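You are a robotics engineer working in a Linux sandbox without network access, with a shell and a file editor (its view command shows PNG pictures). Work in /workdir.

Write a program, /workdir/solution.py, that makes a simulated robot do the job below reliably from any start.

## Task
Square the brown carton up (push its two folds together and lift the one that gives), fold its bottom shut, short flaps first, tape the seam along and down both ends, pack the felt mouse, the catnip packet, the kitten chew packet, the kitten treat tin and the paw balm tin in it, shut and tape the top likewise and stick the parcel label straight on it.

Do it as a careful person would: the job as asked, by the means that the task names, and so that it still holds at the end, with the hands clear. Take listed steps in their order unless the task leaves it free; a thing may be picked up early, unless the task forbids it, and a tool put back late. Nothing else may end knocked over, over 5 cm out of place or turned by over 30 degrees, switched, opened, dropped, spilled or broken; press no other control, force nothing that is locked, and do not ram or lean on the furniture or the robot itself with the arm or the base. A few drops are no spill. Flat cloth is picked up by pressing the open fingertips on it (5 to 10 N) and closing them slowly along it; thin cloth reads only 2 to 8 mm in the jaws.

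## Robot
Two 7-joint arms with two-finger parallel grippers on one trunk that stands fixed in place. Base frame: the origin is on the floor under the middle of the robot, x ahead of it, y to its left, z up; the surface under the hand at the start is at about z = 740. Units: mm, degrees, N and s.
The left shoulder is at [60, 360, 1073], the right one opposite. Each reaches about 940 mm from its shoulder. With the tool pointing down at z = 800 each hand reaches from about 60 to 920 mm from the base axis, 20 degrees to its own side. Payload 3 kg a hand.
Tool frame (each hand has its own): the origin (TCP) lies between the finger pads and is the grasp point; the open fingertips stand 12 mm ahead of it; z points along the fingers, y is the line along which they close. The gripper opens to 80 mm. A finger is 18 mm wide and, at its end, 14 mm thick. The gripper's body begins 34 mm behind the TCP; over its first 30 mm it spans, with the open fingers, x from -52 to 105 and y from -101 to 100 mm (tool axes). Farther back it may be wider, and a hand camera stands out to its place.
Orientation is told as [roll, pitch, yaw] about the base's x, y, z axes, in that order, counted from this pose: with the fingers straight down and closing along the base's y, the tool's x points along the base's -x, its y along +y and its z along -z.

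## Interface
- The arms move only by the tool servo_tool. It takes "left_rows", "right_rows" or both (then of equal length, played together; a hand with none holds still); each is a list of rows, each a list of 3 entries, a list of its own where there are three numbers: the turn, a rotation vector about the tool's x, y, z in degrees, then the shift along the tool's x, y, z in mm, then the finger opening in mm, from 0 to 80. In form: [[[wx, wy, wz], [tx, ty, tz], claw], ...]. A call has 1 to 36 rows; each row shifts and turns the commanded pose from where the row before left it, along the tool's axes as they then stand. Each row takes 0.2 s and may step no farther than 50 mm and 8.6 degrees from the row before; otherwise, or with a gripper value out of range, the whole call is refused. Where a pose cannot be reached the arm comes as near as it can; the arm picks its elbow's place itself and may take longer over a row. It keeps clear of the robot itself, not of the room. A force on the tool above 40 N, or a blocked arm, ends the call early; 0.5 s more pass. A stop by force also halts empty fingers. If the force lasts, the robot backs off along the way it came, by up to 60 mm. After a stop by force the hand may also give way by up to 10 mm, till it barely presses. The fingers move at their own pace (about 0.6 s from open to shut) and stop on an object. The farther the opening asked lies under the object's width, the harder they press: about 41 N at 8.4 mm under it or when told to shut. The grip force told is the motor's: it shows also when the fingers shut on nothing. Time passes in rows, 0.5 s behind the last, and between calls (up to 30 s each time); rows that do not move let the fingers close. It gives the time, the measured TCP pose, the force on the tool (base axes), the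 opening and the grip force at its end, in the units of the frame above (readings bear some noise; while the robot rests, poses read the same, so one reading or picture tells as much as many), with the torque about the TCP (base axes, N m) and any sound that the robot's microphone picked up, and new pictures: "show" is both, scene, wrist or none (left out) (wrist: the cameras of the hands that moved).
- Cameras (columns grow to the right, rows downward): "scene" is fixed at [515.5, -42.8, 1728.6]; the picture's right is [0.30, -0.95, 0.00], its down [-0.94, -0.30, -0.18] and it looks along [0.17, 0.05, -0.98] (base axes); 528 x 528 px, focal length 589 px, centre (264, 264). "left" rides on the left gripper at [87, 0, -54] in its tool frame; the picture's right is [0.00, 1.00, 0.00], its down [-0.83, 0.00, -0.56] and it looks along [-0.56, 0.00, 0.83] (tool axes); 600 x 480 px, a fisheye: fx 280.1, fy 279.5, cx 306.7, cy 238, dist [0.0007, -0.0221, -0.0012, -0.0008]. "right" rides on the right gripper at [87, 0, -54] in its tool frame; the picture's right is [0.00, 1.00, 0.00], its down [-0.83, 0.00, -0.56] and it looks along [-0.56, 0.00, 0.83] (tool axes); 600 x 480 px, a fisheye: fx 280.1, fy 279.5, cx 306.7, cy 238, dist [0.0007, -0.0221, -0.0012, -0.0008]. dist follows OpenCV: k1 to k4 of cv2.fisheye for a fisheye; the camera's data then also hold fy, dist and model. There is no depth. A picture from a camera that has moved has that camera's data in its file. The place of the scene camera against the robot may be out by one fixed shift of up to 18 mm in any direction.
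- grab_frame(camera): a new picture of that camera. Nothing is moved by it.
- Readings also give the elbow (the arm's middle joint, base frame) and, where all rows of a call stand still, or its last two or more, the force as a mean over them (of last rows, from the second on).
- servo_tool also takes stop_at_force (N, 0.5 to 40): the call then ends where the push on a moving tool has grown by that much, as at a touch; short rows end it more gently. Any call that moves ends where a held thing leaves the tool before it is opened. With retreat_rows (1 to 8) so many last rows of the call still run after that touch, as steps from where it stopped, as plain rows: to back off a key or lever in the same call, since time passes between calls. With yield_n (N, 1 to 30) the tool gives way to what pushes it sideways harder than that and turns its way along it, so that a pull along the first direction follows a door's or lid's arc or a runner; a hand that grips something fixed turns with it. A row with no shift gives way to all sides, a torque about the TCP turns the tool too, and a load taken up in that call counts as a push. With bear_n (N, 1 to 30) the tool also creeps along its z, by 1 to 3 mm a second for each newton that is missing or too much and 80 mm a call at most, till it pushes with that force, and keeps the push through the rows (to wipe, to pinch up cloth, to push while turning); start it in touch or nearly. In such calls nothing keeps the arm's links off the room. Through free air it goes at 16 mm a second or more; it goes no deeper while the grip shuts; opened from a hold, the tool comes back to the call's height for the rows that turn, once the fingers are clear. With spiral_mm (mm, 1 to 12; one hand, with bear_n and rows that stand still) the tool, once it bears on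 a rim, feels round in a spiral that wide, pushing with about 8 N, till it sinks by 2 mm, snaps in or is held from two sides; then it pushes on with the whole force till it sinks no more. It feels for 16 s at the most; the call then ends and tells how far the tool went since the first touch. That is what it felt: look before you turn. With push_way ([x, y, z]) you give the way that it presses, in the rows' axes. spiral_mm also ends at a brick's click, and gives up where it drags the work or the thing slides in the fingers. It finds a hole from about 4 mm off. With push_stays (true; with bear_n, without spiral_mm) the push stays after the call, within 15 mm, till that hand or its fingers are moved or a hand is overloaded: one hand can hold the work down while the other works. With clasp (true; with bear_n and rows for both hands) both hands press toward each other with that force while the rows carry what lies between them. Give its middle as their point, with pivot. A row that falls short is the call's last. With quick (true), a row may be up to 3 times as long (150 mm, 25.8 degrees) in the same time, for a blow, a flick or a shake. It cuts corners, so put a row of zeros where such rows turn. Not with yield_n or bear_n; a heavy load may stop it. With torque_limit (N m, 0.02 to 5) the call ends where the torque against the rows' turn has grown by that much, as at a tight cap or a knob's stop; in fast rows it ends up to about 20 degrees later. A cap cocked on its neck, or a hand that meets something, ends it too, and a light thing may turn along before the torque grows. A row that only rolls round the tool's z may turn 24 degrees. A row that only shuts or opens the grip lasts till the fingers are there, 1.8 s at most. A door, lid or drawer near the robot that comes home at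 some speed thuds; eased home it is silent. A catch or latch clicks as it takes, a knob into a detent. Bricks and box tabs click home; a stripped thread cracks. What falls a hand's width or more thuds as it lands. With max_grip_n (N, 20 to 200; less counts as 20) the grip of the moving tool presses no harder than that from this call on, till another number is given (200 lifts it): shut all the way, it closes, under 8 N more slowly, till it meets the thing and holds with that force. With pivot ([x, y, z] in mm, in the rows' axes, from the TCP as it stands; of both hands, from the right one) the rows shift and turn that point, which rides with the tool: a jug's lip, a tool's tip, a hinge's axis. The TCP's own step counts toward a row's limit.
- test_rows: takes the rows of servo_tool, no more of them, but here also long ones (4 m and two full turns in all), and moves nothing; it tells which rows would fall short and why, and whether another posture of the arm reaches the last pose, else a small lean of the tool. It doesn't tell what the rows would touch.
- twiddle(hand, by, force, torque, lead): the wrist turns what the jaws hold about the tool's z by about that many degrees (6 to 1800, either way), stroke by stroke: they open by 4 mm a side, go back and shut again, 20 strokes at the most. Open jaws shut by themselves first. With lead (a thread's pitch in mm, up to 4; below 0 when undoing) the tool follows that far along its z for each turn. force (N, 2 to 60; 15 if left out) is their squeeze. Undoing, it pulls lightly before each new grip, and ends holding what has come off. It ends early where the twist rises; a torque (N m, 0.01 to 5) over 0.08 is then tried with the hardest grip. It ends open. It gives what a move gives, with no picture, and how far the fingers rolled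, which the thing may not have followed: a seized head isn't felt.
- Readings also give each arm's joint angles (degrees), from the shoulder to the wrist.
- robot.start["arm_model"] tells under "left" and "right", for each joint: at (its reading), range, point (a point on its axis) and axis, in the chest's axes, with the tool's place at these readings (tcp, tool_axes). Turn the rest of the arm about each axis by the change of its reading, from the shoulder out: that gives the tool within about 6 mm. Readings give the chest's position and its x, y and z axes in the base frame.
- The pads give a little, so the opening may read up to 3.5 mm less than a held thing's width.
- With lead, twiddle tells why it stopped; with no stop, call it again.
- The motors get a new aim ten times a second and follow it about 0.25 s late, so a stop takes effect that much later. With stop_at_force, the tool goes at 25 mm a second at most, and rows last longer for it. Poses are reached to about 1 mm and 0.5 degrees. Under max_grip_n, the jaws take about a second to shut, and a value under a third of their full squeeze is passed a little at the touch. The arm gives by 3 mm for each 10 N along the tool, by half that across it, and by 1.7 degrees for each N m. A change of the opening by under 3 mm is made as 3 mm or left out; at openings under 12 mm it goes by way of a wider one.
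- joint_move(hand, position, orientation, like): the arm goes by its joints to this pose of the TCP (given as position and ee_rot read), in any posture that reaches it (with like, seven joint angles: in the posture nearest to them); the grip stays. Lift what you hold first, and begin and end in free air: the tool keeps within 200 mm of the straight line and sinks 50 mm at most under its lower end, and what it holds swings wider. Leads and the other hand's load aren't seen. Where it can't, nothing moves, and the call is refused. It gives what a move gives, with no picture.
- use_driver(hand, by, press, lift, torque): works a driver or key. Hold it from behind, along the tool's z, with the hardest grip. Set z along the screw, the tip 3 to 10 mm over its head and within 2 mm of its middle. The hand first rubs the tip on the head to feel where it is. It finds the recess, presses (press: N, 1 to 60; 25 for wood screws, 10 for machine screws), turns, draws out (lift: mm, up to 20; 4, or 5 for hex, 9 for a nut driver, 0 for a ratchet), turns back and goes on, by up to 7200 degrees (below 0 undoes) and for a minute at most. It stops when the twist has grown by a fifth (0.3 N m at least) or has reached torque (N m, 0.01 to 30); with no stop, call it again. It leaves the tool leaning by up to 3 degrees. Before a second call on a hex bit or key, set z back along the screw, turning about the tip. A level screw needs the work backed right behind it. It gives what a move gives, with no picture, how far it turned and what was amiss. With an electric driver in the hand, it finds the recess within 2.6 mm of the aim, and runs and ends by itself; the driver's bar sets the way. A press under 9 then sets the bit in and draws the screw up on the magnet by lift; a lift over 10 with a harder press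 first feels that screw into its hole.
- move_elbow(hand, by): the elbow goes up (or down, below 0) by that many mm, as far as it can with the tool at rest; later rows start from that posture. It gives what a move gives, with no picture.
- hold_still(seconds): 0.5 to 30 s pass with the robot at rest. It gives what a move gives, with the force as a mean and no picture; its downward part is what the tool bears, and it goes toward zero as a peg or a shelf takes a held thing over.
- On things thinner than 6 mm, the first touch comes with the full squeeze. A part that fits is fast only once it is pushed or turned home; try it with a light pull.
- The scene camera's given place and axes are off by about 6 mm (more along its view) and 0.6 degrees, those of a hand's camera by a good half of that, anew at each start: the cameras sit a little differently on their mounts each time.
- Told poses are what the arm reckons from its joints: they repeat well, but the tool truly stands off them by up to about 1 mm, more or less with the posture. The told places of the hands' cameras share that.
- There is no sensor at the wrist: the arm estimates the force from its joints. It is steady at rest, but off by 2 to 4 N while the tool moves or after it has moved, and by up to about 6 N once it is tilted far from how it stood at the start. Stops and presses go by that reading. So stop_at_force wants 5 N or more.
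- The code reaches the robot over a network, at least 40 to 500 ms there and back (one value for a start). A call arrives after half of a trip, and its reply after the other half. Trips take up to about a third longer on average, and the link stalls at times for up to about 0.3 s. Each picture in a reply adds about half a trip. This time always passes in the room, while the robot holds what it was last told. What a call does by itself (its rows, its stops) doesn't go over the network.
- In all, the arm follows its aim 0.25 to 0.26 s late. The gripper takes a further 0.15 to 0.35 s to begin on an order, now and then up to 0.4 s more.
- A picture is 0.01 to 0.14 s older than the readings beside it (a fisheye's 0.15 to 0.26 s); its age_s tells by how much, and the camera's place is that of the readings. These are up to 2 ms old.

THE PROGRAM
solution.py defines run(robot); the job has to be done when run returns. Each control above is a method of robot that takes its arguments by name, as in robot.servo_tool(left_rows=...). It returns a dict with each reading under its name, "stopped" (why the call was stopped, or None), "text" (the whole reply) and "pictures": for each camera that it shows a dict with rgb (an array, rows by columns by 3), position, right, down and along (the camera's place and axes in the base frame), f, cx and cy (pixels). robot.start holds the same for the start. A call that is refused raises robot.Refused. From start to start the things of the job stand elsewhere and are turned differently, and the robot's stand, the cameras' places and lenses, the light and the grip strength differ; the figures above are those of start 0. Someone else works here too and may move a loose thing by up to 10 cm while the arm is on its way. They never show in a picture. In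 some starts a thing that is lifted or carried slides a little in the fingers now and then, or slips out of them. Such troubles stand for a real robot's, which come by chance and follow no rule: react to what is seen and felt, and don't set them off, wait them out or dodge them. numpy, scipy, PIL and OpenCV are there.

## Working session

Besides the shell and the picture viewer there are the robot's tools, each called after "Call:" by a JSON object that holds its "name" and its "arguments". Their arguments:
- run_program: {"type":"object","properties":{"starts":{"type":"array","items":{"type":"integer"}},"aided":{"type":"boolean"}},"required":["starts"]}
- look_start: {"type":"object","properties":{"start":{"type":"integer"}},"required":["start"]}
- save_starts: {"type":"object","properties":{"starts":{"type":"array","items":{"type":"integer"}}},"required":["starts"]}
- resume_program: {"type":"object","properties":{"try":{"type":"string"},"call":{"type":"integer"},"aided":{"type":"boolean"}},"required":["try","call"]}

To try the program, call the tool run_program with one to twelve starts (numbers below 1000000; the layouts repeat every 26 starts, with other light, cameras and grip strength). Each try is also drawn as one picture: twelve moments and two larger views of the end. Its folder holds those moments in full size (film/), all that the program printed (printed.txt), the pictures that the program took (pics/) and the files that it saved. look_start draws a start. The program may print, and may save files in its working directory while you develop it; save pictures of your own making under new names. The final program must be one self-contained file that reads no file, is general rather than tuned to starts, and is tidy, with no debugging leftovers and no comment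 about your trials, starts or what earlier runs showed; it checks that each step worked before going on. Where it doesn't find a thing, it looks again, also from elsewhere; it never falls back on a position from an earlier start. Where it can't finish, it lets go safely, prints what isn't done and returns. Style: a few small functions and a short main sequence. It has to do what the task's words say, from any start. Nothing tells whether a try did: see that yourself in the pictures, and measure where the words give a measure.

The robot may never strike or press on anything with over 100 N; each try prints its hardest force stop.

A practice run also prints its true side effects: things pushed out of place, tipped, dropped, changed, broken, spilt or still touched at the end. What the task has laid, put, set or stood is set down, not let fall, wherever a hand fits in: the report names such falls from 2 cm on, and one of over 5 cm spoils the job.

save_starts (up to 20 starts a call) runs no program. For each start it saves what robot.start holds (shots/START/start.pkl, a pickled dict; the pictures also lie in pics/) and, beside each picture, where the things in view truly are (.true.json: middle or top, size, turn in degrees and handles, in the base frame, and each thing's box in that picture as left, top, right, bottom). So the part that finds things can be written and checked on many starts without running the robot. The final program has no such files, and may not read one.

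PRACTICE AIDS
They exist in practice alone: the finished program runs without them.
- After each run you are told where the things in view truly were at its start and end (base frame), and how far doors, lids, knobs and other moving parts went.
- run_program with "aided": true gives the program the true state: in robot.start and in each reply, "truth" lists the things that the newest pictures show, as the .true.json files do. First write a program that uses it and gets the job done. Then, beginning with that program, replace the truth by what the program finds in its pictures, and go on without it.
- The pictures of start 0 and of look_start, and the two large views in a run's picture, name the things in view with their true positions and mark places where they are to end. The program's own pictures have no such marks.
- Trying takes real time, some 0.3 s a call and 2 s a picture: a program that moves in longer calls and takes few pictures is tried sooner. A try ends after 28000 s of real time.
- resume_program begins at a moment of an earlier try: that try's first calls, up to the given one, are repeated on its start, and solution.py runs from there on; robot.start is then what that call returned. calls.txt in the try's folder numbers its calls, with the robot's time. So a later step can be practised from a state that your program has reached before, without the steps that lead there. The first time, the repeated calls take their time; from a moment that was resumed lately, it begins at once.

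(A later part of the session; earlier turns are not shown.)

```bash
cd /workdir && cat src/c_carton.py
```

```text
# The carton. A standing carton's frame lies in the middle of its upper opening, level with the long flaps' creases.
# Its flaps come in the order near, far, right, left, and their angles count inward.
CARD, FLAP, HALF_L, HALF_W, DEEP = 3.6, 86.5, 111.8, 86.8, 91.0
RIM_BOTTOM_UP, RIM_UPRIGHT = 916.5, 832.5
OPEN, SHUT = (0, 0, 0, -30), (90, 90, 90, 90)
PLACE = level(581, -115, 0, -18)
POSTURE = {'right down': (-20, 20, 15, 115, -5, 45, -10), 'left ahead': (78, 38, -23, 113, -111, 64, 68),
           'right across': (-3, 22, 17, 114, 80, 75, 54), 'left clasp': (10, 40, 5, 110, 85, 85, -143),
           'right clasp': (0, 25, 0, 145, 100, 75, -165), 'left upright': (70, 30, -12, 125, -115, 75, -12),
           'left label': (-60, 25, 65, 150, -135, 27, 25)}
Carton = namedtuple('Carton', 'frame skew flaps')


def left_wall(skew):
    return shift(85 * sin(skew), 85 * cos(skew))


def carton_model(box, skew, upper=(0, 0, 0, 0), lower=0):
    walls = (shift(-110) @ turn(Z, -90 - skew), shift(110) @ turn(Z, 90 - skew), inverse(left_wall(skew)), left_wall(skew) @ turn(Z, 180))
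    blocks = []
    for wall, half, high, angle in zip(walls, (85, 85, 110, 110), (41.5, 41.5, 45.5, 45.5), upper):
        middle = box @ wall @ shift(0, -CARD / 2, -DEEP / 2)
        blocks.append((middle, (half, CARD / 2, high)))
        for end, bend in ((1, angle), (-1, 180 - lower)):
            blocks.append((middle @ shift(z=end * high) @ turn(X, -bend) @ shift(z=FLAP / 2), (half - 2.5, CARD / 2, FLAP / 2)))
    return solid(*blocks)


def on_long_wall(x, y, yaw, skew):
    """The frame of the carton that lies on a long wall, whose middle is at x, y."""
    return level(x, y, TABLE + CARD, yaw) @ frame(axes=np.column_stack([-Y, Z, -X])) @ left_wall(skew) @ shift(z=DEEP / 2)


def on_end_wall(x, y, yaw, skew):
    return level(x, y, TABLE + 110 + CARD, yaw) @ turn(Y, -90) @ turn(Z, skew)


def tube_model(x, y, yaw, skew):
    return carton_model(on_long_wall(x, y, yaw, skew), skew)


def left_flap_tip(box, skew, yaw):
    return level(*apply(box @ left_wall(skew), (0, CARD / 2, FLAP)), yaw)


def spot(pose):
    return (*pose[:2, 3], heading(pose))


def see_flat(arms, near=None):
    """The frame of the flat carton's lower long wall."""
    def finder(views):
        if near is not None:
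            return locate(views, tube_model, (*spot(near), 88), (6, 6, 2, 0.5), 0.135)
        found, quality = best_fit(views, tube_model, around((0, 0, 0, 88), grid(range(590, 800, 50), range(-130, 100, 50), (-20, -2, 16, 34))), (22, 22, 7, 0.5))
        QUALITY[0] = quality  # DEV
        return found if quality > 0.12 else None

    x, y, yaw, _ = find(arms, 'flat carton', finder, HANDS)
    return level(x, y, TABLE, yaw)


def see_box(arms, box, flaps, free, busy=(), skew=None):
    """The standing carton, which is thought to be near `box`."""
    upright = box[2, 3] < RIM_BOTTOM_UP - 1

    def model(x, y, yaw, skew, *flaps):
        return carton_model(level(x, y, box[2, 3], yaw), skew, flaps, 90 * upright)

    guess = (*spot(box), (-2 if upright else 2) if skew is None else skew, *flaps)
    spread = (8, 8, 3, 1.5 if skew is None else 4) + (2 if flaps is SHUT else 7,) * 4
    found = find(arms, 'carton', lambda views: locate(views, model, guess, spread, 0.13), free, busy)
    return Carton(level(*found[:2], box[2, 3], found[2]), found[3], found[4:])


def lack_of_room(wall, gun, label):
    """How far the flat carton must go to the left, for the fingers to fit in beside the tape gun's and the goods' boards."""
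    left = -152 - apply(inverse(label) @ wall, grid((-39, 39), (110,), (0,)))[:, 1].max()
    right = apply(inverse(gun) @ wall, grid((-39, 39), (-280,), (0,)))[:, 1].min() - 131
    aside = np.sign(left - right) * min(abs(left - right) / 2, 32 - min(left, right))
    print('   room %.0f %.0f %.0f' % (left, right, aside))  # DEV
    return 0 if min(left, right) > 25 or abs(aside) < 4 else aside


def draw_aside(arms, wall, aside):
    press = wall @ hand((0, -60, 2 * CARD), -Z, Y, TIP)
    arms.go(right=hand((680, -330, 1020), -Z, -Y))
    arms.go(left=[(shift(z=z) @ press, 50) for z in (130, 20)])
    arms.touch('left', 35, 3)
    show(arms, 'drag')  # DEV
    arms.nudge(3, left=(aside + 4 * np.sign(aside)) * Y)
    arms.nudge(left=130 * Z)


def reach_folds(arms, wall, gun, label):
    """Hover over the flat carton's folds, once there is room at both."""
    for _ in range(6):
        aside = lack_of_room(wall, gun, label)
        if aside:
            draw_aside(arms, wall, aside)
        expected = shift(y=aside) @ wall
        arms.go(**{h: (shift(z=130) @ pose, 50) for h, pose in fold_fingers(expected, 0, 0, -8, -15, -15).items()})
        wall = see_flat(arms, expected)
        if np.linalg.norm((wall - expected)[:3, 3]) < 12 and not lack_of_room(wall, gun, label):
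            return wall
    raise Trouble("the fingers find no room at the carton's folds")


def fold_fingers(wall, left, right, squeeze, lean_left, lean_right):
    """The hands at the two folds, which have risen by the angles `left` and `right` about the crease between them."""
    crease, poses = wall @ shift(0, -110, CARD), {}
    for h, side, length, rise, lean in (('left', 1, 220, left, lean_left), ('right', -1, 170, right, lean_right)):
        fold = length * (side * Y * cos(rise) + Z * sin(rise)) - side * squeeze * Y
        poses[h] = crease @ hand(fold, -Z * cos(lean) - side * Y * sin(lean), side * Y, (-9 - CARD * sin(max(left, right)), 0, 9.6))
    return poses


def seat_fingers(arms, h, wall):
    """Feel a hand down into the gap beside its fold."""
    for gap in (4, 1.5, 7, -1):
        pose = fold_fingers(wall, 0, 0, -gap, -15, -15)[h]
        arms.go(15, **{h: shift(z=15) @ pose})
        arms.move(1.5, feel=6, **{h: pose})
        show(arms, 'seat %.1f' % gap, (h,))  # DEV
        if (arms.pose(h) - pose)[2, 3] < 2:
            return
    raise Trouble("the fingers do not get down beside the carton's fold")


def square_up(arms, wall, label):
    """Push the two folds together, lift the one that gives and bend the creases past square, as they spring back."""
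    def follow(*keys):
        """Each key holds its rows, how far the carton has been drawn to its place, and the numbers for the fingers."""
        states = np.vstack([np.linspace(a[1:], b[1:], b[0] + 1)[1:] for a, b in zip(keys, keys[1:])])
        poses = [fold_fingers(between(wall, goal, state[0]), *state[1:]) for state in states]
        arms.move(**{h: [pose[h] for pose in poses] for h in HANDS})

    goal = level(660, min(-105, label[1, 3] - 395), TABLE, 0)
    arms.go(25, **{h: shift(z=50) @ pose for h, pose in fold_fingers(wall, 0, 0, -4, -15, -15).items()})
    for h in HANDS:
        seat_fingers(arms, h, wall)
    follow((0, 0, 0, 0, -2, -15, -15), (7, 0, 0, 0, 11, -15, -15), (2, 0, 0, 0, 11, -15, -15))
    show(arms, 'squeezed')  # DEV
    follow((0, 0, 0, 0, 11, -15, -15), (12, 0, 0, 4, 12, -15, -10),
           (8, 0, 0, 10, 10, -15, -3), (8, 0, 0, 20, 6, -15, 0))
    show(arms, 'at 20')  # DEV
    follow((0, 0, 0, 20, 6, -15, 0), (8, 0.4, 2, 35, 4, -5, 0), (10, 1, 2, 50, 2, 5, 0),
           (10, 1, 25, 60, 1, 15, 5), (12, 1, 58, 62, 1, 18, 15), (8, 1, 66, 72, 1, 28, 24), (3, 1, 66, 72, 1, 28, 24),
           (8, 1, 58, 62, 0, 18, 15), (8, 1, 32, 74, 0, 30, 15), (8, 1, 12, 86, 0, 36, 15))
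    arms.nudge(2, left=12 * Y + 4 * Z, right=2 * Z - 3 * Y)
    arms.nudge(left=20 * Y + 120 * Z)
    arms.nudge(4, right=5 * Z - 40 * Y)
    arms.nudge(right=120 * Z - 100 * Y)
    arms.go(left=(hand((600, 40, 1060)), 80), right=(hand((640, -340, 1060)), 80))
    tube = find(arms, 'squared carton', lambda views: locate(views, tube_model, (*spot(goal), 9), (10, 10, 3, 7), 0.14), HANDS)
    if tube[3] > 30:
        raise Trouble('the carton does not stay square')
    return left_flap_tip(on_long_wall(*tube), tube[3], tube[2]), tube[3]


def pinch_flap(arms, grip, posture, approach, squeeze):
    arms.jump('left', frame(approach) @ grip, POSTURE[posture])
    arms.go(left=[(shift(-75, 0, approach[2] / 3) @ grip, 70), shift(-60) @ grip])
    arms.move(15, left=grip)
    if not 1 < arms.jaws('left', 0, grip=squeeze) < 7:
        raise Trouble('the flap is not in the fingers')


def stand_on_end(arms, grip, rim, camera, skew):
    """Tip the carton up by the pinched flap and set it down at its place."""
    way = []
    for part in np.linspace(0, 1, 16)[1:]:
        height = TABLE + (rim + 63.5 - TABLE) * sin(90 * part) + (grip[2, 3] - TABLE) * cos(90 * part) + min(130 * part, 25)
        way.append(shift(*grip[:2, 3] + part * ((650, -40) - grip[:2, 3]), height) @ turn(Y, 90 * part) @ frame(axes=grip[:3, :3]))
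    arms.move(left=way)
    show(arms, 'up', q=True)  # DEV
    goal = PLACE @ turn(Z, 0.4 * (skew - np.clip(skew, -2.3, 2.3))) @ shift(z=rim)
    held = goal @ left_wall(skew) @ hand((0, CARD / 2, 72), -Z, camera)
    arms.move(angle=7, left=shift(z=28) @ held, right=(goal @ hand((30, -240, 200), -Z, -Y), 0))
    for _ in range(3):
        arms.move(10, left=held)
        arms.touch('left', 25)
        carton = see_box(arms, goal, (0, 0, 0, 0), ('right',), ('left',), skew)
        error = goal @ inverse(carton.frame)
        if np.linalg.norm((goal - carton.frame)[:2, 3]) < 6 and abs(heading(error)) < 1.5:
            break
        arms.nudge(5, left=14 * Z)
        held = error @ arms.aim['left']
    return carton


def splay_flap(arms, carton):
    """Bend the pinched left flap outward, while the right hand holds the carton down."""
    crease = carton.frame @ left_wall(carton.skew) @ shift(y=CARD / 2)
    steady = carton.frame @ inverse(left_wall(carton.skew)) @ hand((25, -CARD / 2, FLAP), -Z, -Y, TIP)
    pinched = inverse(crease) @ arms.aim['left']
    arms.go(right=[shift(z=z) @ steady for z in (70, 10)])
    arms.touch('right', 20, 2)
    show(arms, 'down %s' % pinched[:3, 3])  # DEV
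    arms.move(left=[crease @ turn(X, -bend) @ pinched for bend in (*np.linspace(0, 65, 13), 65, *np.linspace(65, 35, 5))])
    arms.jaws('left', 30)
    arms.move(left=arms.aim['left'] @ shift(z=-70))
    arms.go(right=[shift(z=50) @ steady, crease @ hand((15, -420, 190), -Z, -Y)])


def stand_bottom_up(arms, tip, skew):
    """Take the lying carton by its upper flap, whose edge has the frame `tip`, and stand it on its top flaps."""
    grip = tip @ hand((25, 0, 0), X, Y)
    pinch_flap(arms, grip, 'left ahead', (-50, 60, 110), 40)
    carton = stand_on_end(arms, grip, RIM_BOTTOM_UP, -X, skew + 1)
    splay_flap(arms, carton)
    return carton


def lay_on_end_wall(arms, box):
    """Clasp the bottom-up carton between the hands and lay it on its far wall, with its opening toward the robot."""
    start = box @ shift(-62, 0, -18.5)

    def clasp(part, gap=0.0, rise=0.0):
        angle = 90 * part
        height = TABLE + 175.6 * sin(angle) + 158 * cos(angle) + min(150 * part, 12, 150 - 150 * part) + rise
        middle = level(*(start[:2, 3] + part * ((715, -120) - start[:2, 3])), height, heading(start) * (1 - part)) @ turn(Y, angle)
        return {h: middle @ hand(side * (HALF_W + CARD / 2 + gap) * Y, -side * Y, -Z, TIP) for h, side in zip(HANDS, (1, -1))}

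    def model(x, y, yaw, skew):
        return carton_model(on_end_wall(x, y, yaw, skew), skew, lower=90)

    arms.travel('left', box @ hand((0, 250, 170), -Z, Y))
    arms.travel('right', box @ hand((100, -200, 170), -Z, -Y))
    for h, opening in zip(HANDS, (0, 50)):
        arms.jump(h, clasp(0, 60, 170)[h], POSTURE[h + ' clasp'])
        arms.go(**{h: (clasp(0, 40, 60)[h], opening)})
    arms.go(**clasp(0, 12))
    arms.move(3, **clasp(0, -5))
    show(arms, 'clasp')  # DEV
    poses = [clasp(0, -5, 4)] + [clasp(part, -5, 4) for part in np.linspace(0, 1, 21)[1:]]
    arms.move(15, **{h: [pose[h] for pose in poses] for h in HANDS})
    arms.move(2, **clasp(1, -5, -2))
    show(arms, 'down')  # DEV
    arms.move(3, **clasp(1, 10, -2))
    arms.go(**{h: [clasp(1, 50, 20)[h], clasp(1, 70, 200)[h]] for h in HANDS})
    arms.jump('right', hand((680, -400, 1100)), POSTURE['right down'])
    arms.go(left=hand((560, 50, 1120)))
    lying = find(arms, 'lying carton', lambda views: locate(views, model, (643, -119, 0, -2), (10, 8, 3, 1.5), 0.16), ('left',))
    return left_flap_tip(on_end_wall(*lying), lying[3], lying[2])


def stand_upright(arms, tip):
    """Take the lying carton by its left flap, whose edge has the frame `tip`, and stand it on its bottom."""
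    grip = tip @ hand((25, 0, 0), X, Z)
    pinch_flap(arms, grip, 'left upright', (-90, 40, 170), 200)
    carton = stand_on_end(arms, grip, RIM_UPRIGHT, X, -2.3)
    splay_flap(arms, carton)
    return carton


def flap_edge(crease, inward, angle, reach=FLAP):
    """A point on the outer face of a flap that is folded in by `angle`."""
    return crease + reach * (Z * cos(angle) + inward * sin(angle)) + CARD / 2 * (Z * sin(angle) - inward * cos(angle))


def press_and_roll(last):
    """Pairs of flap angle and depth of pressing: the pads bear on the flap's edge and take it over by friction."""
    angles = [a for a in (3, 6, 10, 15, 21, 28, 35, 45, 55, 65, 75, 85, 95, 104, 112) if a <= last]
    return [(0, depth) for depth in (-20, -8, -2, 1, 3, 5)] + [(a, np.interp(a, (0, 14, 30, 50), (5, 4.5, 2, 0.5))) for a in angles]


def fold_short_flap(arms, h, box):
    """The left hand takes the near flap, the right hand the far one."""
    end, camera = (-1, Y) if h == 'left' else (1, Y * cos(32) - X * sin(32))

    def fingers(angle, depth):
        point = flap_edge(end * HALF_L * X - 4 * Z, -end * X, angle, FLAP - depth) + 3 * end * X
        return box @ hand(point + Z * 15 * np.tan(np.radians(max(0, angle - 90))), -Z, camera, TIP)

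    arms.go(**{h: (fingers(0, -35), 0)})
    arms.move(**{h: [fingers(*key) for key in press_and_roll(112)] + [fingers(112, 0.5)] * 2
                 + [fingers(angle, 0) for angle in (95, 78, 62)] + [shift(z=z) @ fingers(55, 0) for z in (5, 40, 75)]})


def shut_flaps(arms, carton):
    """Fold the short flaps in, then the long ones; the left hand ends holding the seam down."""
    def on_edge(angle, depth):
        dip = max(0, angle - 35)
        point = flap_edge(45 * X - HALF_W * Y, Y, angle, FLAP - depth)
        return box @ hand(point, Y * cos(dip) - Z * sin(dip), Z, (-9, 0, 0))

    def on_face(angle):
        return box @ hand(flap_edge(90 * X - HALF_W * Y, Y, angle, 55), Y * sin(35) - Z * cos(35), Z, BACK_EDGE)

    def astride(angle):
        crease = HALF_W * Y - 82 * X
        point = flap_edge(crease, -Y, angle, 62) if angle > 0 else crease + 62 * Z + (CARD / 2 - FLAP * sin(angle)) * Y
        return box @ hand(point - 25 * Y, -Z, -X, TIP)

    arms.travel('left', carton.frame @ hand((-30, 10, 160), -Z, Y), 0)
    box = see_box(arms, carton.frame, OPEN, ('left',), skew=carton.skew).frame
    fold_short_flap(arms, 'left', box)
    arms.go(left=box @ hand((-60, 300, 180), -Z, Y))
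    arms.travel('right', box @ hand((30, 0, 160), -Z, Y * cos(32) - X * sin(32)), 0)
    box = see_box(arms, box, (55, 0, 0, -30), ('right',)).frame
    fold_short_flap(arms, 'right', box)
    arms.go(right=box @ hand((45, -200, 200)))
    arms.jump('right', box @ hand((45, -230, 160), Y, Z), POSTURE['right across'])
    arms.go(left=(box @ hand((0, 14, 150), -Z, Y), 80))
    box, _, flaps = see_box(arms, box, (55, 55, 0, -30), ('left',))
    if min(flaps[:2]) < 40:
        raise Trouble('a short flap does not stay folded')
    hold = box @ hand((0, 14, -4.2), -Z, Y, TIP)
    arms.go(left=(shift(z=80) @ hold, 80), right=(on_edge(0, -40), 0))
    arms.move(left=[(shift(z=z) @ hold, np.interp(z, (0, 12, 40), (62, 64, 80))) for z in np.linspace(72, 0, 10)])
    arms.move(right=[on_edge(*key) for key in press_and_roll(35)])
    arms.move(left=[hold @ shift(out, 0, -up) for up, out in ((10, 0), (25, 3), (45, 8), (70, 15), (100, 25), (130, 40))])
    arms.move(left=box @ hand((-75, 100, 170)), right=[on_edge(48, 0.5)])
    arms.move(right=[on_edge(angle, 0.5) for angle in (56, 64, 72, 80, 80, 80)]
              + [on_edge(angle, -1) for angle in (72, 64, 56, 48, 40)] + [on_edge(30, -12), on_edge(15, -20)])
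    box = see_box(arms, box, (87, 84, 38, -30), ('left',)).frame
    arms.move(right=[along(box, 0, -25, 25) @ on_face(35)] + [on_face(a) for a in (25, 35, 45, 55, 65, 75, 83, 88, 91, 94)])
    box = see_box(arms, box, (90, 90, 89, -30), ('left',)).frame
    arms.go(left=(shift(z=45) @ astride(-45), 50))
    arms.move(15, left=[astride(angle) for angle in np.linspace(-45, 90, 19)])
    arms.nudge(2, left=-4 * Z)
    show(arms, 'shut')  # DEV
    arms.move(right=[along(box, 0, -out, up) @ on_face(94) for out, up in ((20, 40), (150, 140))])
    arms.go(right=box @ hand((170, -30, 120)))
    return see_box(arms, box, SHUT, ('right',), ('left',)).frame


def slide_to_place(arms, box):
    """The hand that holds the seam down draws the carton to where the other can reach both its ends with the tape gun."""
    for _ in range(3):
        way = apply(PLACE, -250 * X) - apply(box, -250 * X)
        way = way * (1, 0.7, 0)
        if np.linalg.norm(way) < 7:
            break
        arms.nudge(4, left=way)
        box = see_box(arms, frame(way) @ box, SHUT, ('right',), ('left',)).frame
    return box
```

```bash
cd /workdir && cat src/d_tape.py src/e_pack.py src/f_label.py src/z_main.py
```

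```text
# The tape gun. Its frame lies in its roller: x toward the nose, y toward the roll.
GUN_GRIP = hand((-186, 33.5, -9), X * sin(12) - Z * cos(12), -X)
GUN_WEIGHT, GIVE = 3.0, 0.3
BLUE = ((-1.2, 0.56), (-0.42, 1.2))
OVER_GUN = hand((700, -430, 1000))


def gun_model(x, y, yaw):
    gun = level(x, y, 779, yaw)
    edges, blocks = solid((gun @ shift(-229.5, 34.5), (64, 10, 13)))
    return np.vstack([edges, ring(gun @ shift(-102.5, 59, 24), 55), ring(gun @ shift(-102.5, 59, 25), 37.5), ring(gun @ shift(2.5, 1, 26), 12)]), blocks


def see_gun(arms):
    def finder(views):
        hubs = [patch for patch in views[0].patches(BLUE, 803) if 55 < patch[4] <= patch[3] < 95]
        guesses = [spot(level(*hub[:2], 0, yaw) @ shift(105, -58)) for hub in hubs[:2] for yaw in range(-60, 61, 10)]
        found, quality = best_fit(views, gun_model, guesses, (5, 7, 4)) if guesses else (None, 0)
        QUALITY[0] = quality  # DEV
        return level(*found[:2], 779, found[2]) if quality > 0.2 else None

    return find(arms, 'tape gun', finder, ('right',))


def take_gun(arms):
    arms.travel('right', OVER_GUN, 55)
    gun = home_in(see_gun(arms), lambda gun: arms.go(right=shift(z=110) @ gun @ GUN_GRIP), lambda _: see_gun(arms))
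    arms.go(right=shift(z=50) @ gun @ GUN_GRIP)
    arms.move(15, right=gun @ GUN_GRIP)
    if not 18 < arms.jaws('right', 0, grip=200) < 26:
        raise Trouble('the tape gun is not in the fingers')
    arms.nudge(10, right=60 * Z)
    arms.nudge(right=230 * Z)
    return gun


def put_gun_back(arms, gun):
    grip = gun @ GUN_GRIP
    arms.move(right=[shift(z=z) @ grip for z in (280, 25)])
    arms.move(6, right=shift(z=-1) @ grip)
    arms.jaws('right', 55)
    arms.nudge(right=150 * Z)


def tape_seam(arms, box):
    """Start on the far wall, roll along the seam and down the near wall, and tear the tape off."""
    end = HALF_L + CARD / 2

    def roller(x, z, pitch, y=0):
        return box @ shift(x, y, CARD / 2 + z) @ turn(Y, 90 - pitch) @ turn(X, 90) @ GUN_GRIP

    def to(*keys, step=5):
        """Lead the roller through the keys, and tell by how much it is held back from the last."""
        arms.heard = ''
        arms.move(step, right=[roller(*key) for key in keys])
        back = (inverse(box) @ (arms.pose('right') - arms.aim['right']) @ inverse(GUN_GRIP))[:3, 3]
        print('  roller', np.array(keys[-1]), back, 'F', arms.force('right'), arms.last['right_moment'], 'w', arms.width('right'), arms.heard[6:], np.round(arms.last['right_joint angles']).astype(int)[[3, 6]])  # DEV
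        return back

    def roll_on_top(stops, z):
        for x in stops:
            to((x, z, 0), step=8)
            push = (arms.force('right')[2] + GUN_WEIGHT + (arms.pose('right') - arms.aim['right'])[2, 3] / GIVE) / 2
            z += np.clip((11 - push) * -GIVE, -3.5, 2)
        return z

    def roll_on_wall(side, pitch, z, last):
        """Press till the arm gives or the gun begins to prise the jaws open, and keep that up while rolling."""
        x, width = end + 18, arms.width('right')
        free = to((side * x, z, pitch))[0]
        while side * (last - z) > 0:
            back = side * (to((side * x, z, pitch), step=4)[0] - free)
            firm = back > 2.8 or arms.width('right') > width + 0.5
            x, z = x - np.clip(3.8 - back, 0, 1 if firm else 2.5), z + side * (7 if firm else 0.5)
            if x < end - 8:
                raise Trouble("the roller does not meet the carton's end")
        to((side * x, last, pitch), step=4)
        return x

    arms.go(right=[roller(150, 90, 0), roller(150, 10, -46), roller(138, -38, -46)])
    x = roll_on_wall(1, -46, -38, -9)
    to((x + 4, 0, -46), (x + 3, 11, -46), (end, 17, -40), (end - 6, 17, -5))
    z = roll_on_top([end - 10] * 3 + [70, 32], 11)
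    arms.nudge(10, left=30 * Z)
    arms.go(left=[box @ hand((-60, 110, 70)), box @ hand((30, 230, 110), -Z, Y)])
    top = roll_on_top([-10, -60, -end + 6], z)
    to((-end + 2, top + 6, 10), (-end - 8, top + 5, 30), (-end - 18, 10, 52), (-end - 22, -2, 52), (-end - 22, -14, 52))
    hold = box @ hand((62, 0, CARD / 2), -Z, Y, TIP)
    arms.go(left=[shift(z=60) @ hold, shift(z=8) @ hold])
    arms.touch('left', 20, 4.5)
    show(arms, 'hold')  # DEV
    roll_on_wall(-1, 52, -15, -42)
    to((-end - 35, -42, 52), (-end - 48, -10, 35, -20), (-end - 48, 35, 10, -105), step=25)
    arms.nudge(20, left=50 * Z)
    arms.go(left=box @ hand((30, 230, 110), -Z, Y))
    arms.go(right=roller(-60, 90, 0, -180))


def bare_places(arms, box):
    """Look at both ends of the carton; gives its frame and the parts of the seam that have no tape."""
    def taped(view, points, aside):
        tone = [sample(view.tone, view.project(apply(box, points + y * Y))) for y in (-aside, aside, -55, 55)]
        yellow = [part[:, 1] - part[:, 2] for part in tone]
        print('    tape', np.minimum(*yellow[:2]) - np.minimum(*yellow[2:]) * 1)  # DEV
        return (np.minimum(*yellow[:2]) - np.minimum(*yellow[2:]) > 0.2).all()

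    arms.travel('left', box @ hand((-110, 0, 70), -Z, -X), 80)
    arms.travel('right', box @ hand((110, 0, 70), -Z, X), 80)
    box, bare = see_box(arms, box, SHUT, HANDS).frame, []
    for h, end, name in (('left', -1, 'near'), ('right', 1, 'far')):
        view = look(arms, h)
        if not taped(view, grid(end * np.arange(0, 101, 20), (0,), (CARD / 2,)), 9):
            bare.append('the %s half of the seam' % name)
        if not taped(view, grid((end * (HALF_L + CARD / 2),), (0,), (-12, -22, -32)), 5):
            bare.append('the %s end' % name)
    return box, bare


def tape_shut(arms, box):
    gun = take_gun(arms)
    tape_seam(arms, box)
    put_gun_back(arms, gun)
    box, bare = bare_places(arms, box)
    print('   bare', bare)  # DEV
    return box


# The goods. A thing's frame lies in the middle of its top, x along its length.
Good = namedtuple('Good', 'name tint length width height grip_along grip_depth squeeze row pitch lean push_to')
GOODS = (Good('catnip packet', ((-1.2, -0.6), (-0.42, 0.15)), 84, 44, 32, 6, 3, 4, -1, 0, 26, 58),
         Good('paw balm tin', ((-0.25, -2), (0.05, -0.5)), 42, 42, 28, 3, 3, 5, 1, 12, 24, 54),
         Good('felt mouse', ((0.1, 0.33), (0.4, 0.68)), 68, 28, 25, 0, 8, 28, -1, 0, 24, 34),
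         Good('kitten chew packet', ((0.2, -0.7), (0.6, -0.1)), 74, 50, 34, 5, 3, 4, 1, 12, 0, 0),
         Good('kitten treat tin', ((0.05, 0.7), (0.35, 1.4)), 50, 50, 42, 3, 3, 5, -1, 8, 0, 0))
BOARD, FLOOR = 750.0, -84.5
OVER_GOODS = hand((760, 250, 990))


def good_block(good, top):
    return top @ shift(z=-good.height / 2), np.array([good.length, good.width, good.height]) / 2


def spot_good(views, good):
    """The frame of a thing that lies beside the carton. The mouse has no edges and is told by its colour alone."""
    def model(x, y, yaw):
        top = level(x, y, BOARD + good.height, yaw)
        if good.length == good.width:
            return np.vstack([ring(top, good.width / 2 + rim) for rim in (-2, 0.5)]), ()
        return solid(good_block(good, top))

    patches = [patch for patch in views[0].patches(good.tint, BOARD + 0.6 * good.height) if patch[3] < 130][:3]
    if 'mouse' in good.name:
        found = next((patch for patch in patches if 55 < patch[3] < 85 and 20 < patch[4] < 40), None)
    elif patches:
        offsets = grid((-15, 0, 15), (-15, 0, 15), (0, 90)) if good.length > good.width else np.zeros((1, 3))
        found, quality = best_fit(views, model, np.vstack([around(patch[:3], offsets) for patch in patches]), (7, 7, 8))
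        QUALITY[0] = quality  # DEV
        found = found if quality > 0.11 else None
    else:
        found = None
    return None if found is None else level(*found[:2], BOARD + good.height, found[2])


def clearance(pose, opening, blocks):
    """How near the hand comes to any of the blocks, each a frame and half sizes."""
    out = opening / 2 + 14
    points = np.vstack([grid((-9, 9), (-out, -out + 14, out - 14, out), (12, -10)), grid((-9, 9), (-out - 10, out + 10), (-20,)),
                        grid((-31, 0, 31), np.linspace(-102, 102, 13), (-34, -60, -90)), grid((-60, 74, 105), (-15, 15), (-41, -75)),
                        grid((-50, 0, 50), (-50, 0, 50), (-113, -160, -210))])
    gaps = [np.abs(apply(inverse(middle) @ pose, points)) - half for middle, half in blocks]
    return min((np.linalg.norm(np.maximum(gap, 0), axis=1) + np.minimum(gap.max(1), 0)).min() for gap in gaps)


def carton_blocks(box):
    return [(box, (114, 89, 93)), (box @ shift(0, 110, 55), (112, 24, 24))]


def overreach(pose):
    """By how much the left wrist would lie too far from its shoulder."""
    arm = apply(inverse(pose), (60, 360, 1073)) + 207 * Z
    return max(0, np.hypot(arm[2], np.hypot(*arm[:2]) - 88) - 710)


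def choose_grip(good, top, blocks):
    """The grip that is in reach, keeps the hand clear and is least askew."""
    def pose(yaw, askew, roll, pitch):
        return top @ turn(Z, yaw) @ shift(good.grip_along, 0, -good.grip_depth) @ turn(Z, askew) @ turn(X, roll) @ turn(Y, pitch) @ hand((0, 0, 0), -Z, X)

    def cost(angles):
        grip = pose(*angles)
        twist = abs((heading(grip) + 50) % 360 - 180)
        grazing = clearance(grip, good.width + 22, [(shift(z=BOARD - 500), (2000, 2000, 500))]) < 0
        return (10 * max(0, 7 - clearance(grip, good.width + 22, blocks)) + np.linalg.norm(angles[1:] - (0, 0, good.pitch)) + 200 * grazing
                + twist / 20 + 5 * max(0, twist - 150) + 10 * overreach(grip))

    if good.length == good.width:
        choices = grid(range(0, 360, 15), (0,), (-14, -7, 0, 7, 14), range(-36, 37, 6))
    else:
        choices = grid((0, 180), range(-30, 31, 10), range(-20, 21, 5), (-20, -10, 0, 12))
    print('   choice', min(choices, key=cost))  # DEV
    return pose(*min(choices, key=cost))


def pick(arms, good, blocks):
    def see(_=None):
        return find(arms, good.name, lambda views: spot_good(views, good), ('left',))

    def hover(top):
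        arms.travel('left', choose_grip(good, top, blocks) @ shift(z=-130), good.width + 22)

    grip = choose_grip(good, home_in(see(), hover, see), blocks)
    arms.travel('left', grip @ shift(z=-130))
    arms.go(left=grip @ shift(z=-30))
    if arms.move(12, feel=10, left=grip):
        raise Trouble('the hand met something on its way to the ' + good.name)
    arms.jaws('left', good.width - good.squeeze, grip=20)
    print('   grip', arms.width('left'), arms.last['left_grip_force'])  # DEV
    arms.nudge(10, left=40 * Z)
    arms.nudge(left=(985 - arms.aim['left'][2, 3]) * Z + min(0, 790 - arms.aim['left'][0, 3]) * X)
    print('   grip', arms.width('left'), arms.last['left_grip_force'])  # DEV


def put_in(arms, good, box):
    """Set the thing on the carton's floor. The hand only fits in lengthwise, with its camera over the other row,
    so the first things are set down askew and pushed to the near end."""
    def inside(height, lean=0.0, x=0.0):
        aside = np.interp(height, (12, 27, 36), (0, 4, 10))
        tilt = turn(Y, lean) @ shift(z=-67) @ turn(X, good.row * good.pitch)
        return box @ shift(x, good.row * (22.5 + 0.85 * good.pitch) + aside, height + 67 * cos(lean)) @ tilt @ hand((0, 0, 0), -Z, -good.row * Y)

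    rest = FLOOR + max(24, (good.height - good.grip_depth) * cos(good.lean) + good.width / 2 * sin(good.lean))
    x = 0 if good.lean else 4
    way = [inside(height) for height in (60, 36, 27, 12, 0)]
    arms.travel('left', inside(150))
    arms.go(left=inside(130))
    if arms.move(12, feel=8, left=way + [inside(-20, good.lean), inside(rest + 12, good.lean, x)]):
        print('   early touch')  # DEV
    else:
        arms.move(2, feel=5, left=inside(rest, good.lean, x))
    show(arms, 'rest %.1f' % (rest + box[2, 3]), ('left',), q=True)  # DEV
    arms.jaws('left', good.width + 8)
    arms.move(20, left=inside(-20, good.lean))
    if good.push_to:
        opening = 2 * (good.push_to - 18)
        arms.move(left=[(inside(-20, 0, 4), 0)] * 2)
        if not arms.move(8, feel=8, left=inside(FLOOR + 29, 0, 4)):
            arms.move(left=[(inside(FLOOR + 29, 0, 4 - 8 * part), part * opening) for part in np.linspace(0.1, 1, 10)])
            show(arms, 'swept', ('left',), q=True)  # DEV
            arms.move(left=(inside(FLOOR + 29), opening - 20))
    arms.move(20, left=[inside(-20)] + way[::-1])
    arms.move(left=inside(150))


def pack(arms, box, label):
    arms.go(right=hand((640, -480, 1080), -Z, -Y))
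    for number, good in enumerate(GOODS):
        arms.travel('left', OVER_GOODS, 80)
        views = [look(arms, 'left')]
        others = [(other, spot_good(views, other)) for other in GOODS[number + 1:]]
        blocks = [good_block(*other) for other in others if other[1] is not None] + list(feeder_model(*spot(label))[1])
        pick(arms, good, blocks + carton_blocks(box))
        put_in(arms, good, box)
        box = see_box(arms, box, OPEN, ('left',)).frame
        packed(arms, box)  # DEV
    return box


# The label. Its frame lies in its middle, x toward the end that is not overhanging.
LABEL_HALF, LABEL_ROW = 57.0, -43.0
SLOPE = X * cos(50) - Z * sin(50)
OVER_FEEDER = hand((600, 290, 1000))


def feeder_model(x, y, yaw):
    label = level(x, y, 825, yaw)
    return solid((label, (LABEL_HALF, 38, 0.01)), (label @ shift(32, 0, -39), (53, 60, 36)))


def see_label(arms):
    x, y, yaw = find(arms, 'label', lambda views: locate(views, feeder_model, (600, 290, 0), (20, 20, 5), 0.35), ('left',))
    return level(x, y, 825, yaw)


def take_label(arms, label):
    """Pinch the end that overhangs the feeder and peel the label off."""
    pinch = label @ hand((9 - LABEL_HALF, 0, 10), SLOPE, Y)
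    arms.jump('left', shift(-30, 0, 120) @ pinch, POSTURE['left label'])
    arms.go(left=(along(label, -40, 0, 20) @ pinch, 40))
    arms.go(step=8, left=along(label, -40) @ pinch)
    if arms.move(5, feel=8, left=pinch):
        raise Trouble('the hand met something on its way to the label')
    arms.move(left=[(pinch, 12)] * 3 + [(shift(z=3) @ pinch, 0)] * 3, grip=200)
    arms.jaws('left', 0)
    show(arms, 'pinch', ('left',))  # DEV
    arms.move(6, left=[along(label, x, 0, z) @ pinch for x, z in ((15, 40), (45, 95))])
    arms.go(left=shift(z=150) @ pinch)


def stick_label(arms, box):
    """Lay the hanging label on the front flap from its far end, hold it there while the fingers come off the glue, and press it on."""
    def held(angle, chord=99, rise=0):
        return box @ hand((LABEL_HALF + 5 - chord * cos(angle), LABEL_ROW + 1, CARD / 2 + rise + chord * sin(angle)), SLOPE, Y, TIP)

    def presser(x, z, lean=0):
        return box @ hand((x, LABEL_ROW, CARD / 2 + z), -Z * cos(lean) - X * sin(lean), X, (9, 0, 12))

    arms.go(left=[held(61, 102, 70), held(61, 102, 15)])
    arms.move(3, left=held(61, 102, -2))
    arms.move(5, left=[held(angle) for angle in (55, 48, 40, 32, 25, 18, 12)])
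    arms.travel('right', box @ hand((130, -130, 130), -Z, X), 44)
    arms.go(right=[presser(90, 60, 25), presser(50, 8, 25)])
    arms.touch('right', 20, 2)
    depth = (arms.aim['right'] - presser(50, 0, 25))[2, 3]
    show(arms, 'held %.1f' % depth, q=True)  # DEV
    arms.jaws('left', 14)
    arms.move(3, left=along(box, -30) @ arms.aim['left'])
    arms.go(left=[along(box, -30, y, z) @ arms.aim['left'] for y, z in ((0, 60), (330, 150))])
    arms.nudge(right=15 * Z)
    arms.move(6, right=[presser(x, z) for x in np.linspace(58, -40, 7) for z in (8, 8, 3, depth, depth, depth, 8, 8)])
    show(arms, 'dabbed', q=True)  # DEV
    arms.go(right=box @ hand((60, -43, 130), -Z, X))


def label_box(arms, box):
    arms.travel('right', hand((680, -400, 1000), -Z, -Y))
    arms.travel('left', OVER_FEEDER)
    take_label(arms, see_label(arms))
    look(arms, 'left'); report(arms, 'peeled', None)  # DEV
    stick_label(arms, box)
    peek(arms, 'labelled', ('right',))  # DEV


def survey(arms):
    """Calibrate the cameras, and find the label, the tape gun and the flat carton."""
    arms.go(**{h: (frame((*arms.aim[h][:2, 3], 1060), arms.aim[h][:3, :3]), 80) for h in HANDS})
    first = {h: calibrate(arms, h) for h in HANDS}
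    arms.go(left=OVER_FEEDER, right=OVER_GUN)
    for h in HANDS:
        second = calibrate(arms, h); print('  cal', first[h], second)  # DEV
        arms.camera_offset[h] = max(first[h], second, key=lambda found: found[1])[0]
    label, gun = see_label(arms), see_gun(arms)
    arms.go(left=hand((680, 130, 1020), -Z, Y), right=hand((680, -200, 1020), -Z, -Y))
    return label, gun, see_flat(arms)


def stage_a(arms):
    label, gun, wall = survey(arms)
    tip, skew = square_up(arms, reach_folds(arms, wall, gun, label), label)
    box = slide_to_place(arms, shut_flaps(arms, stand_bottom_up(arms, tip, skew)))
    box = tape_shut(arms, box)
    box = stand_upright(arms, lay_on_end_wall(arms, box)).frame
    box = pack(arms, box, label)
    box = slide_to_place(arms, shut_flaps(arms, Carton(box, -2, OPEN)))
    box = tape_shut(arms, box)
    label_box(arms, box)


def run(robot):
    arms = Arms(robot)
    try:
        stage_a(arms)
    except Trouble as why:
        fail(arms, why)
```

```bash
cd /workdir && for s in 29 32 34 104 39 40 31 41; do echo "=== $s"; grep -E "seat|squeezed|at 20|FAILED|room|cal " runs/074_start$s/log.txt | head -12 | cut -c1-200; done
```

```text
=== 29
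  cal (array([-2.7,  2.8,  2.3]), np.float64(0.447746675330706)) (array([-1.8,  3.4,  2.3]), np.float64(0.4533986672523328))
  cal (array([-4.3, -0.1, -1.2]), np.float64(0.43606211998364786)) (array([-4.9,  0.2, -2.6]), np.float64(0.42921539335442405))
   room 51 -1 26
   room 25 24 0
seat 4.0 #23 t=40 l[658.7 126.  754.8] F[1.4 1.2 1. ] w50
seat 4.0 #25 t=44 r[ 710.8 -281.4  755.6] F[0.6 1.2 0.7] w50
squeezed #26 t=47 l[661.5 122.2 755.1] F[-3.5 22.9  7.7] w50 r[ 710.9 -278.6  755.9] F[  4.6 -21.1   3.1] w50
at 20 #27 t=53 l[660.8 123.7 755.1] F[ 0.1 14.7  2.7] w50 r[ 711.4 -273.   813.5] F[  3.7 -14.    0.8] w50
FAILED #28 t=58 stopped in row 22 (right hand): the force on the tool passed its limit at 44 N (the readings are from after the stop); the commanded pose is now the measured one | move:141 < follow:54
=== 32
  cal (array([1.8, 0.3, 0.4]), np.float64(0.4311522154105794)) (array([ 1.4, -0.1,  1.1]), np.float64(0.4289392163710237))
  cal (array([ 2.7, -1. , -4.4]), np.float64(0.4559964154253873)) (array([ 2.7, -1.2, -4.5]), np.float64(0.441943091453837))
   room 25 22 1
   room 26 21 2
seat 4.0 #17 t=33 l[751.3 117.7 755.1] F[-1.   1.5  0.3] w50
seat 4.0 #19 t=37 r[ 645.7 -279.4  755. ] F[ 0.6 -1.2 -0.3] w50
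squeezed #20 t=40 l[750.7 115.5 755.4] F[ 2.9 21.3  3.2] w50 r[ 648.2 -275.4  755.2] F[ -6.4 -21.4   5.2] w50
at 20 #21 t=46 l[751.  116.6 755.4] F[ 1.1 15.2  0.8] w50 r[ 649.4 -269.8  810.4] F[ -3.7 -14.7   0.4] w50
FAILED #22 t=51 stopped in row 22 (right hand): the force on the tool passed its limit at 42 N (the readings are from after the stop); the commanded pose is now the measured one | move:141 < follow:54
=== 34
  cal (array([-1.7,  0.6,  1. ]), np.float64(0.43844957466504564)) (array([-2.1,  0.9,  1.8]), np.float64(0.43962425318248394))
  cal (array([-1.1, -0.9,  1. ]), np.float64(0.4555358424861935)) (array([-1. , -0.8,  1.1]), np.float64(0.42239015593039037))
   room 50 99 18
   room 51 98 19
seat 4.0 #17 t=30 l[783.4 139.8 755.6] F[ 0.2 -1.7  0.1] w50
seat 4.0 #19 t=34 r[ 639.8 -245.2  755.8] F[ 0.6 -0.1 -0.7] w50
squeezed #20 t=37 l[782.4 137.9 757. ] F[ 6.6 17.1  1.4] w50 r[ 642.3 -241.2  754.3] F[ -8.2 -19.9   3.3] w50
at 20 #21 t=43 l[782.4 140.2 755.2] F[ 4.3 12.2 -0.7] w50 r[ 644.3 -235.8  810.1] F[ -6.  -14.5   0.7] w50
FAILED #22 t=48 stopped in row 21 (left hand): the force on the tool passed its limit at 44 N (the readings are from after the stop); the commanded pose is now the measured one | move:141 < follow:549
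=== 104
  cal (array([-1. , -0. ,  1.5]), np.float64(0.4423690746162725)) (array([-1. ,  0.2,  1. ]), np.float64(0.4382103521733202))
  cal (array([-5.7, -1.2,  7.5]), np.float64(0.48279901367592853)) (array([-6.2, -1. ,  7.1]), np.float64(0.4866390069108077))
   room 52 76 20
   room 51 78 19
seat 4.0 #17 t=32 l[664.8 102.8 754.6] F[ 0.4 -1.5  1.4] w50
seat 4.0 #19 t=37 r[ 663.5 -307.6  755.4] F[-1.7  0.3 -1.2] w50
squeezed #20 t=40 l[665.4  99.5 755.3] F[-2.  20.6  3.9] w50 r[ 663.6 -304.4  756.1] F[ -0.5 -18.9   1.9] w50
at 20 #21 t=46 l[665.6 100.2 755.3] F[ 0.7 11.   1.6] w50 r[ 663.8 -299.1  812.1] F[ -0.6 -14.8   2.2] w50
FAILED #22 t=52 stopped in row 22 (left hand): the force on the tool passed its limit at 42 N (the readings are from after the stop); the commanded pose is now the measured one | move:141 < follow:549
=== 39
  cal (array([ 1.1, -1. , -5.5]), np.float64(0.4479384725218624)) (array([ 1.1, -0.9, -5.6]), np.float64(0.44538314615139635))
  cal (array([-4.6, -0.5,  1.6]), np.float64(0.4809463998031782)) (array([-5. , -0.8,  1.7]), np.float64(0.45922551001322637))
   room 88 51 -19
   room 89 52 -20
seat 4.0 #17 t=28 l[715.2  14.3 755.6] F[ 0.3 -1.1  1.5] w50
seat 4.0 #19 t=32 r[ 643.7 -389.6  755.3] F[-2.   0.4  1.2] w50
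squeezed #20 t=34 l[717.1  10.8 755.6] F[ 6. 21.  3.] w50 r[ 643.6 -386.3  755.4] F[ -6.  -22.3   3.5] w50
at 20 #21 t=41 l[716.5  12.3 755.5] F[ 2.9 12.9  2.9] w50 r[ 645.7 -380.8  811.9] F[ -2.8 -15.9   1.1] w50
FAILED #22 t=46 stopped in row 21 (left hand): the force on the tool passed its limit at 40 N (the readings are from after the stop); the commanded pose is now the measured one | move:141 < follow:549
=== 40
  cal (array([ 3.3, -1.2, -7.1]), np.float64(0.43615759740044185)) (array([ 3.3, -0.9, -6.8]), np.float64(0.4596451182198301))
  cal (array([ 0.9,  4.6, -2.6]), np.float64(0.4739434425296661)) (array([ 0.8,  4.6, -1.5]), np.float64(0.4536889924589485))
   room 48 61 16
   room 47 62 15
seat 4.0 #17 t=32 l[602.9  97.4 755.6] F[-0.1 -0.1  1.1] w50
seat 4.0 #19 t=36 r[ 710.1 -298.5  755.6] F[-0.2  0.   0.1] w50
squeezed #20 t=39 l[605.6  94.4 755.1] F[-8.9 21.9  5.1] w50 r[ 708.6 -297.4  756.1] F[  6.8 -21.5  -0.4] w50
at 20 #21 t=45 l[604.6  93.7 755.2] F[-1.9  8.8  1.5] w50 r[ 707.4 -287.6  812.5] F[ 3.1 -9.4  2.2] w50
FAILED #37 t=95 the squared carton cannot be found | find:393 < square_up:568 < stage_a:1101
=== 31
  cal (array([-1.7,  2.3,  0.5]), np.float64(0.4440078969215791)) (array([-1.7,  2.1,  0.3]), np.float64(0.43739385110091195))
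  cal (array([-1.6, -5.2,  3.3]), np.float64(0.4469781242503415)) (array([-1.4, -5.5,  3.2]), np.float64(0.43186570406091435))
   room 30 41 -2
   room 30 41 -2
seat 4.0 #17 t=27 l[691.7  72.3 755.7] F[ 2.  -1.2  2. ] w50
seat 4.0 #19 t=31 r[ 755.1 -333.4  754.5] F[-0.1 -0.2 -1.9] w50
squeezed #20 t=33 l[695.3  69.1 754.1] F[-4.  19.   2.5] w50 r[ 754.1 -331.1  755.8] F[  4.8 -20.6   0.5] w50
at 20 #21 t=40 l[693.6  68.4 755. ] F[-0.8  8.8  1.6] w50 r[ 753.2 -323.   812.1] F[  0.9 -11.    0.7] w50
FAILED #258 t=506 a pose was out of reach | move:141 < go:146 < travel:156 < pick:965 < pack:1014 < stage_a:1105
=== 41
  cal (array([ 6. , -0.2, -5.4]), np.float64(0.4455839663878637)) (array([ 5.9, -0.6, -5.2]), np.float64(0.44539148137676393))
  cal (array([-1.2,  3.8, -1.2]), np.float64(0.4641873912621084)) (array([-1.4,  3.4, -1.2]), np.float64(0.4718580121989196))
   room 69 32 0
   room 68 33 -1
seat 4.0 #17 t=28 l[616.5  29.1 755.4] F[-0.2  1.   1.1] w50
seat 4.0 #19 t=32 r[ 700.8 -373.2  754.7] F[ 0.2 -1.6 -0.6] w50
squeezed #20 t=34 l[620.9  26.5 754.7] F[-7.  26.9  9.3] w50 r[ 699.1 -371.6  754.8] F[  6.1 -25.8   0.9] w50
at 20 #21 t=40 l[619.   25.3 754.4] F[-1.2 11.7  4.1] w50 r[ 698.3 -362.1  810.7] F[ 1.1 -9.2  0.5] w50
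```

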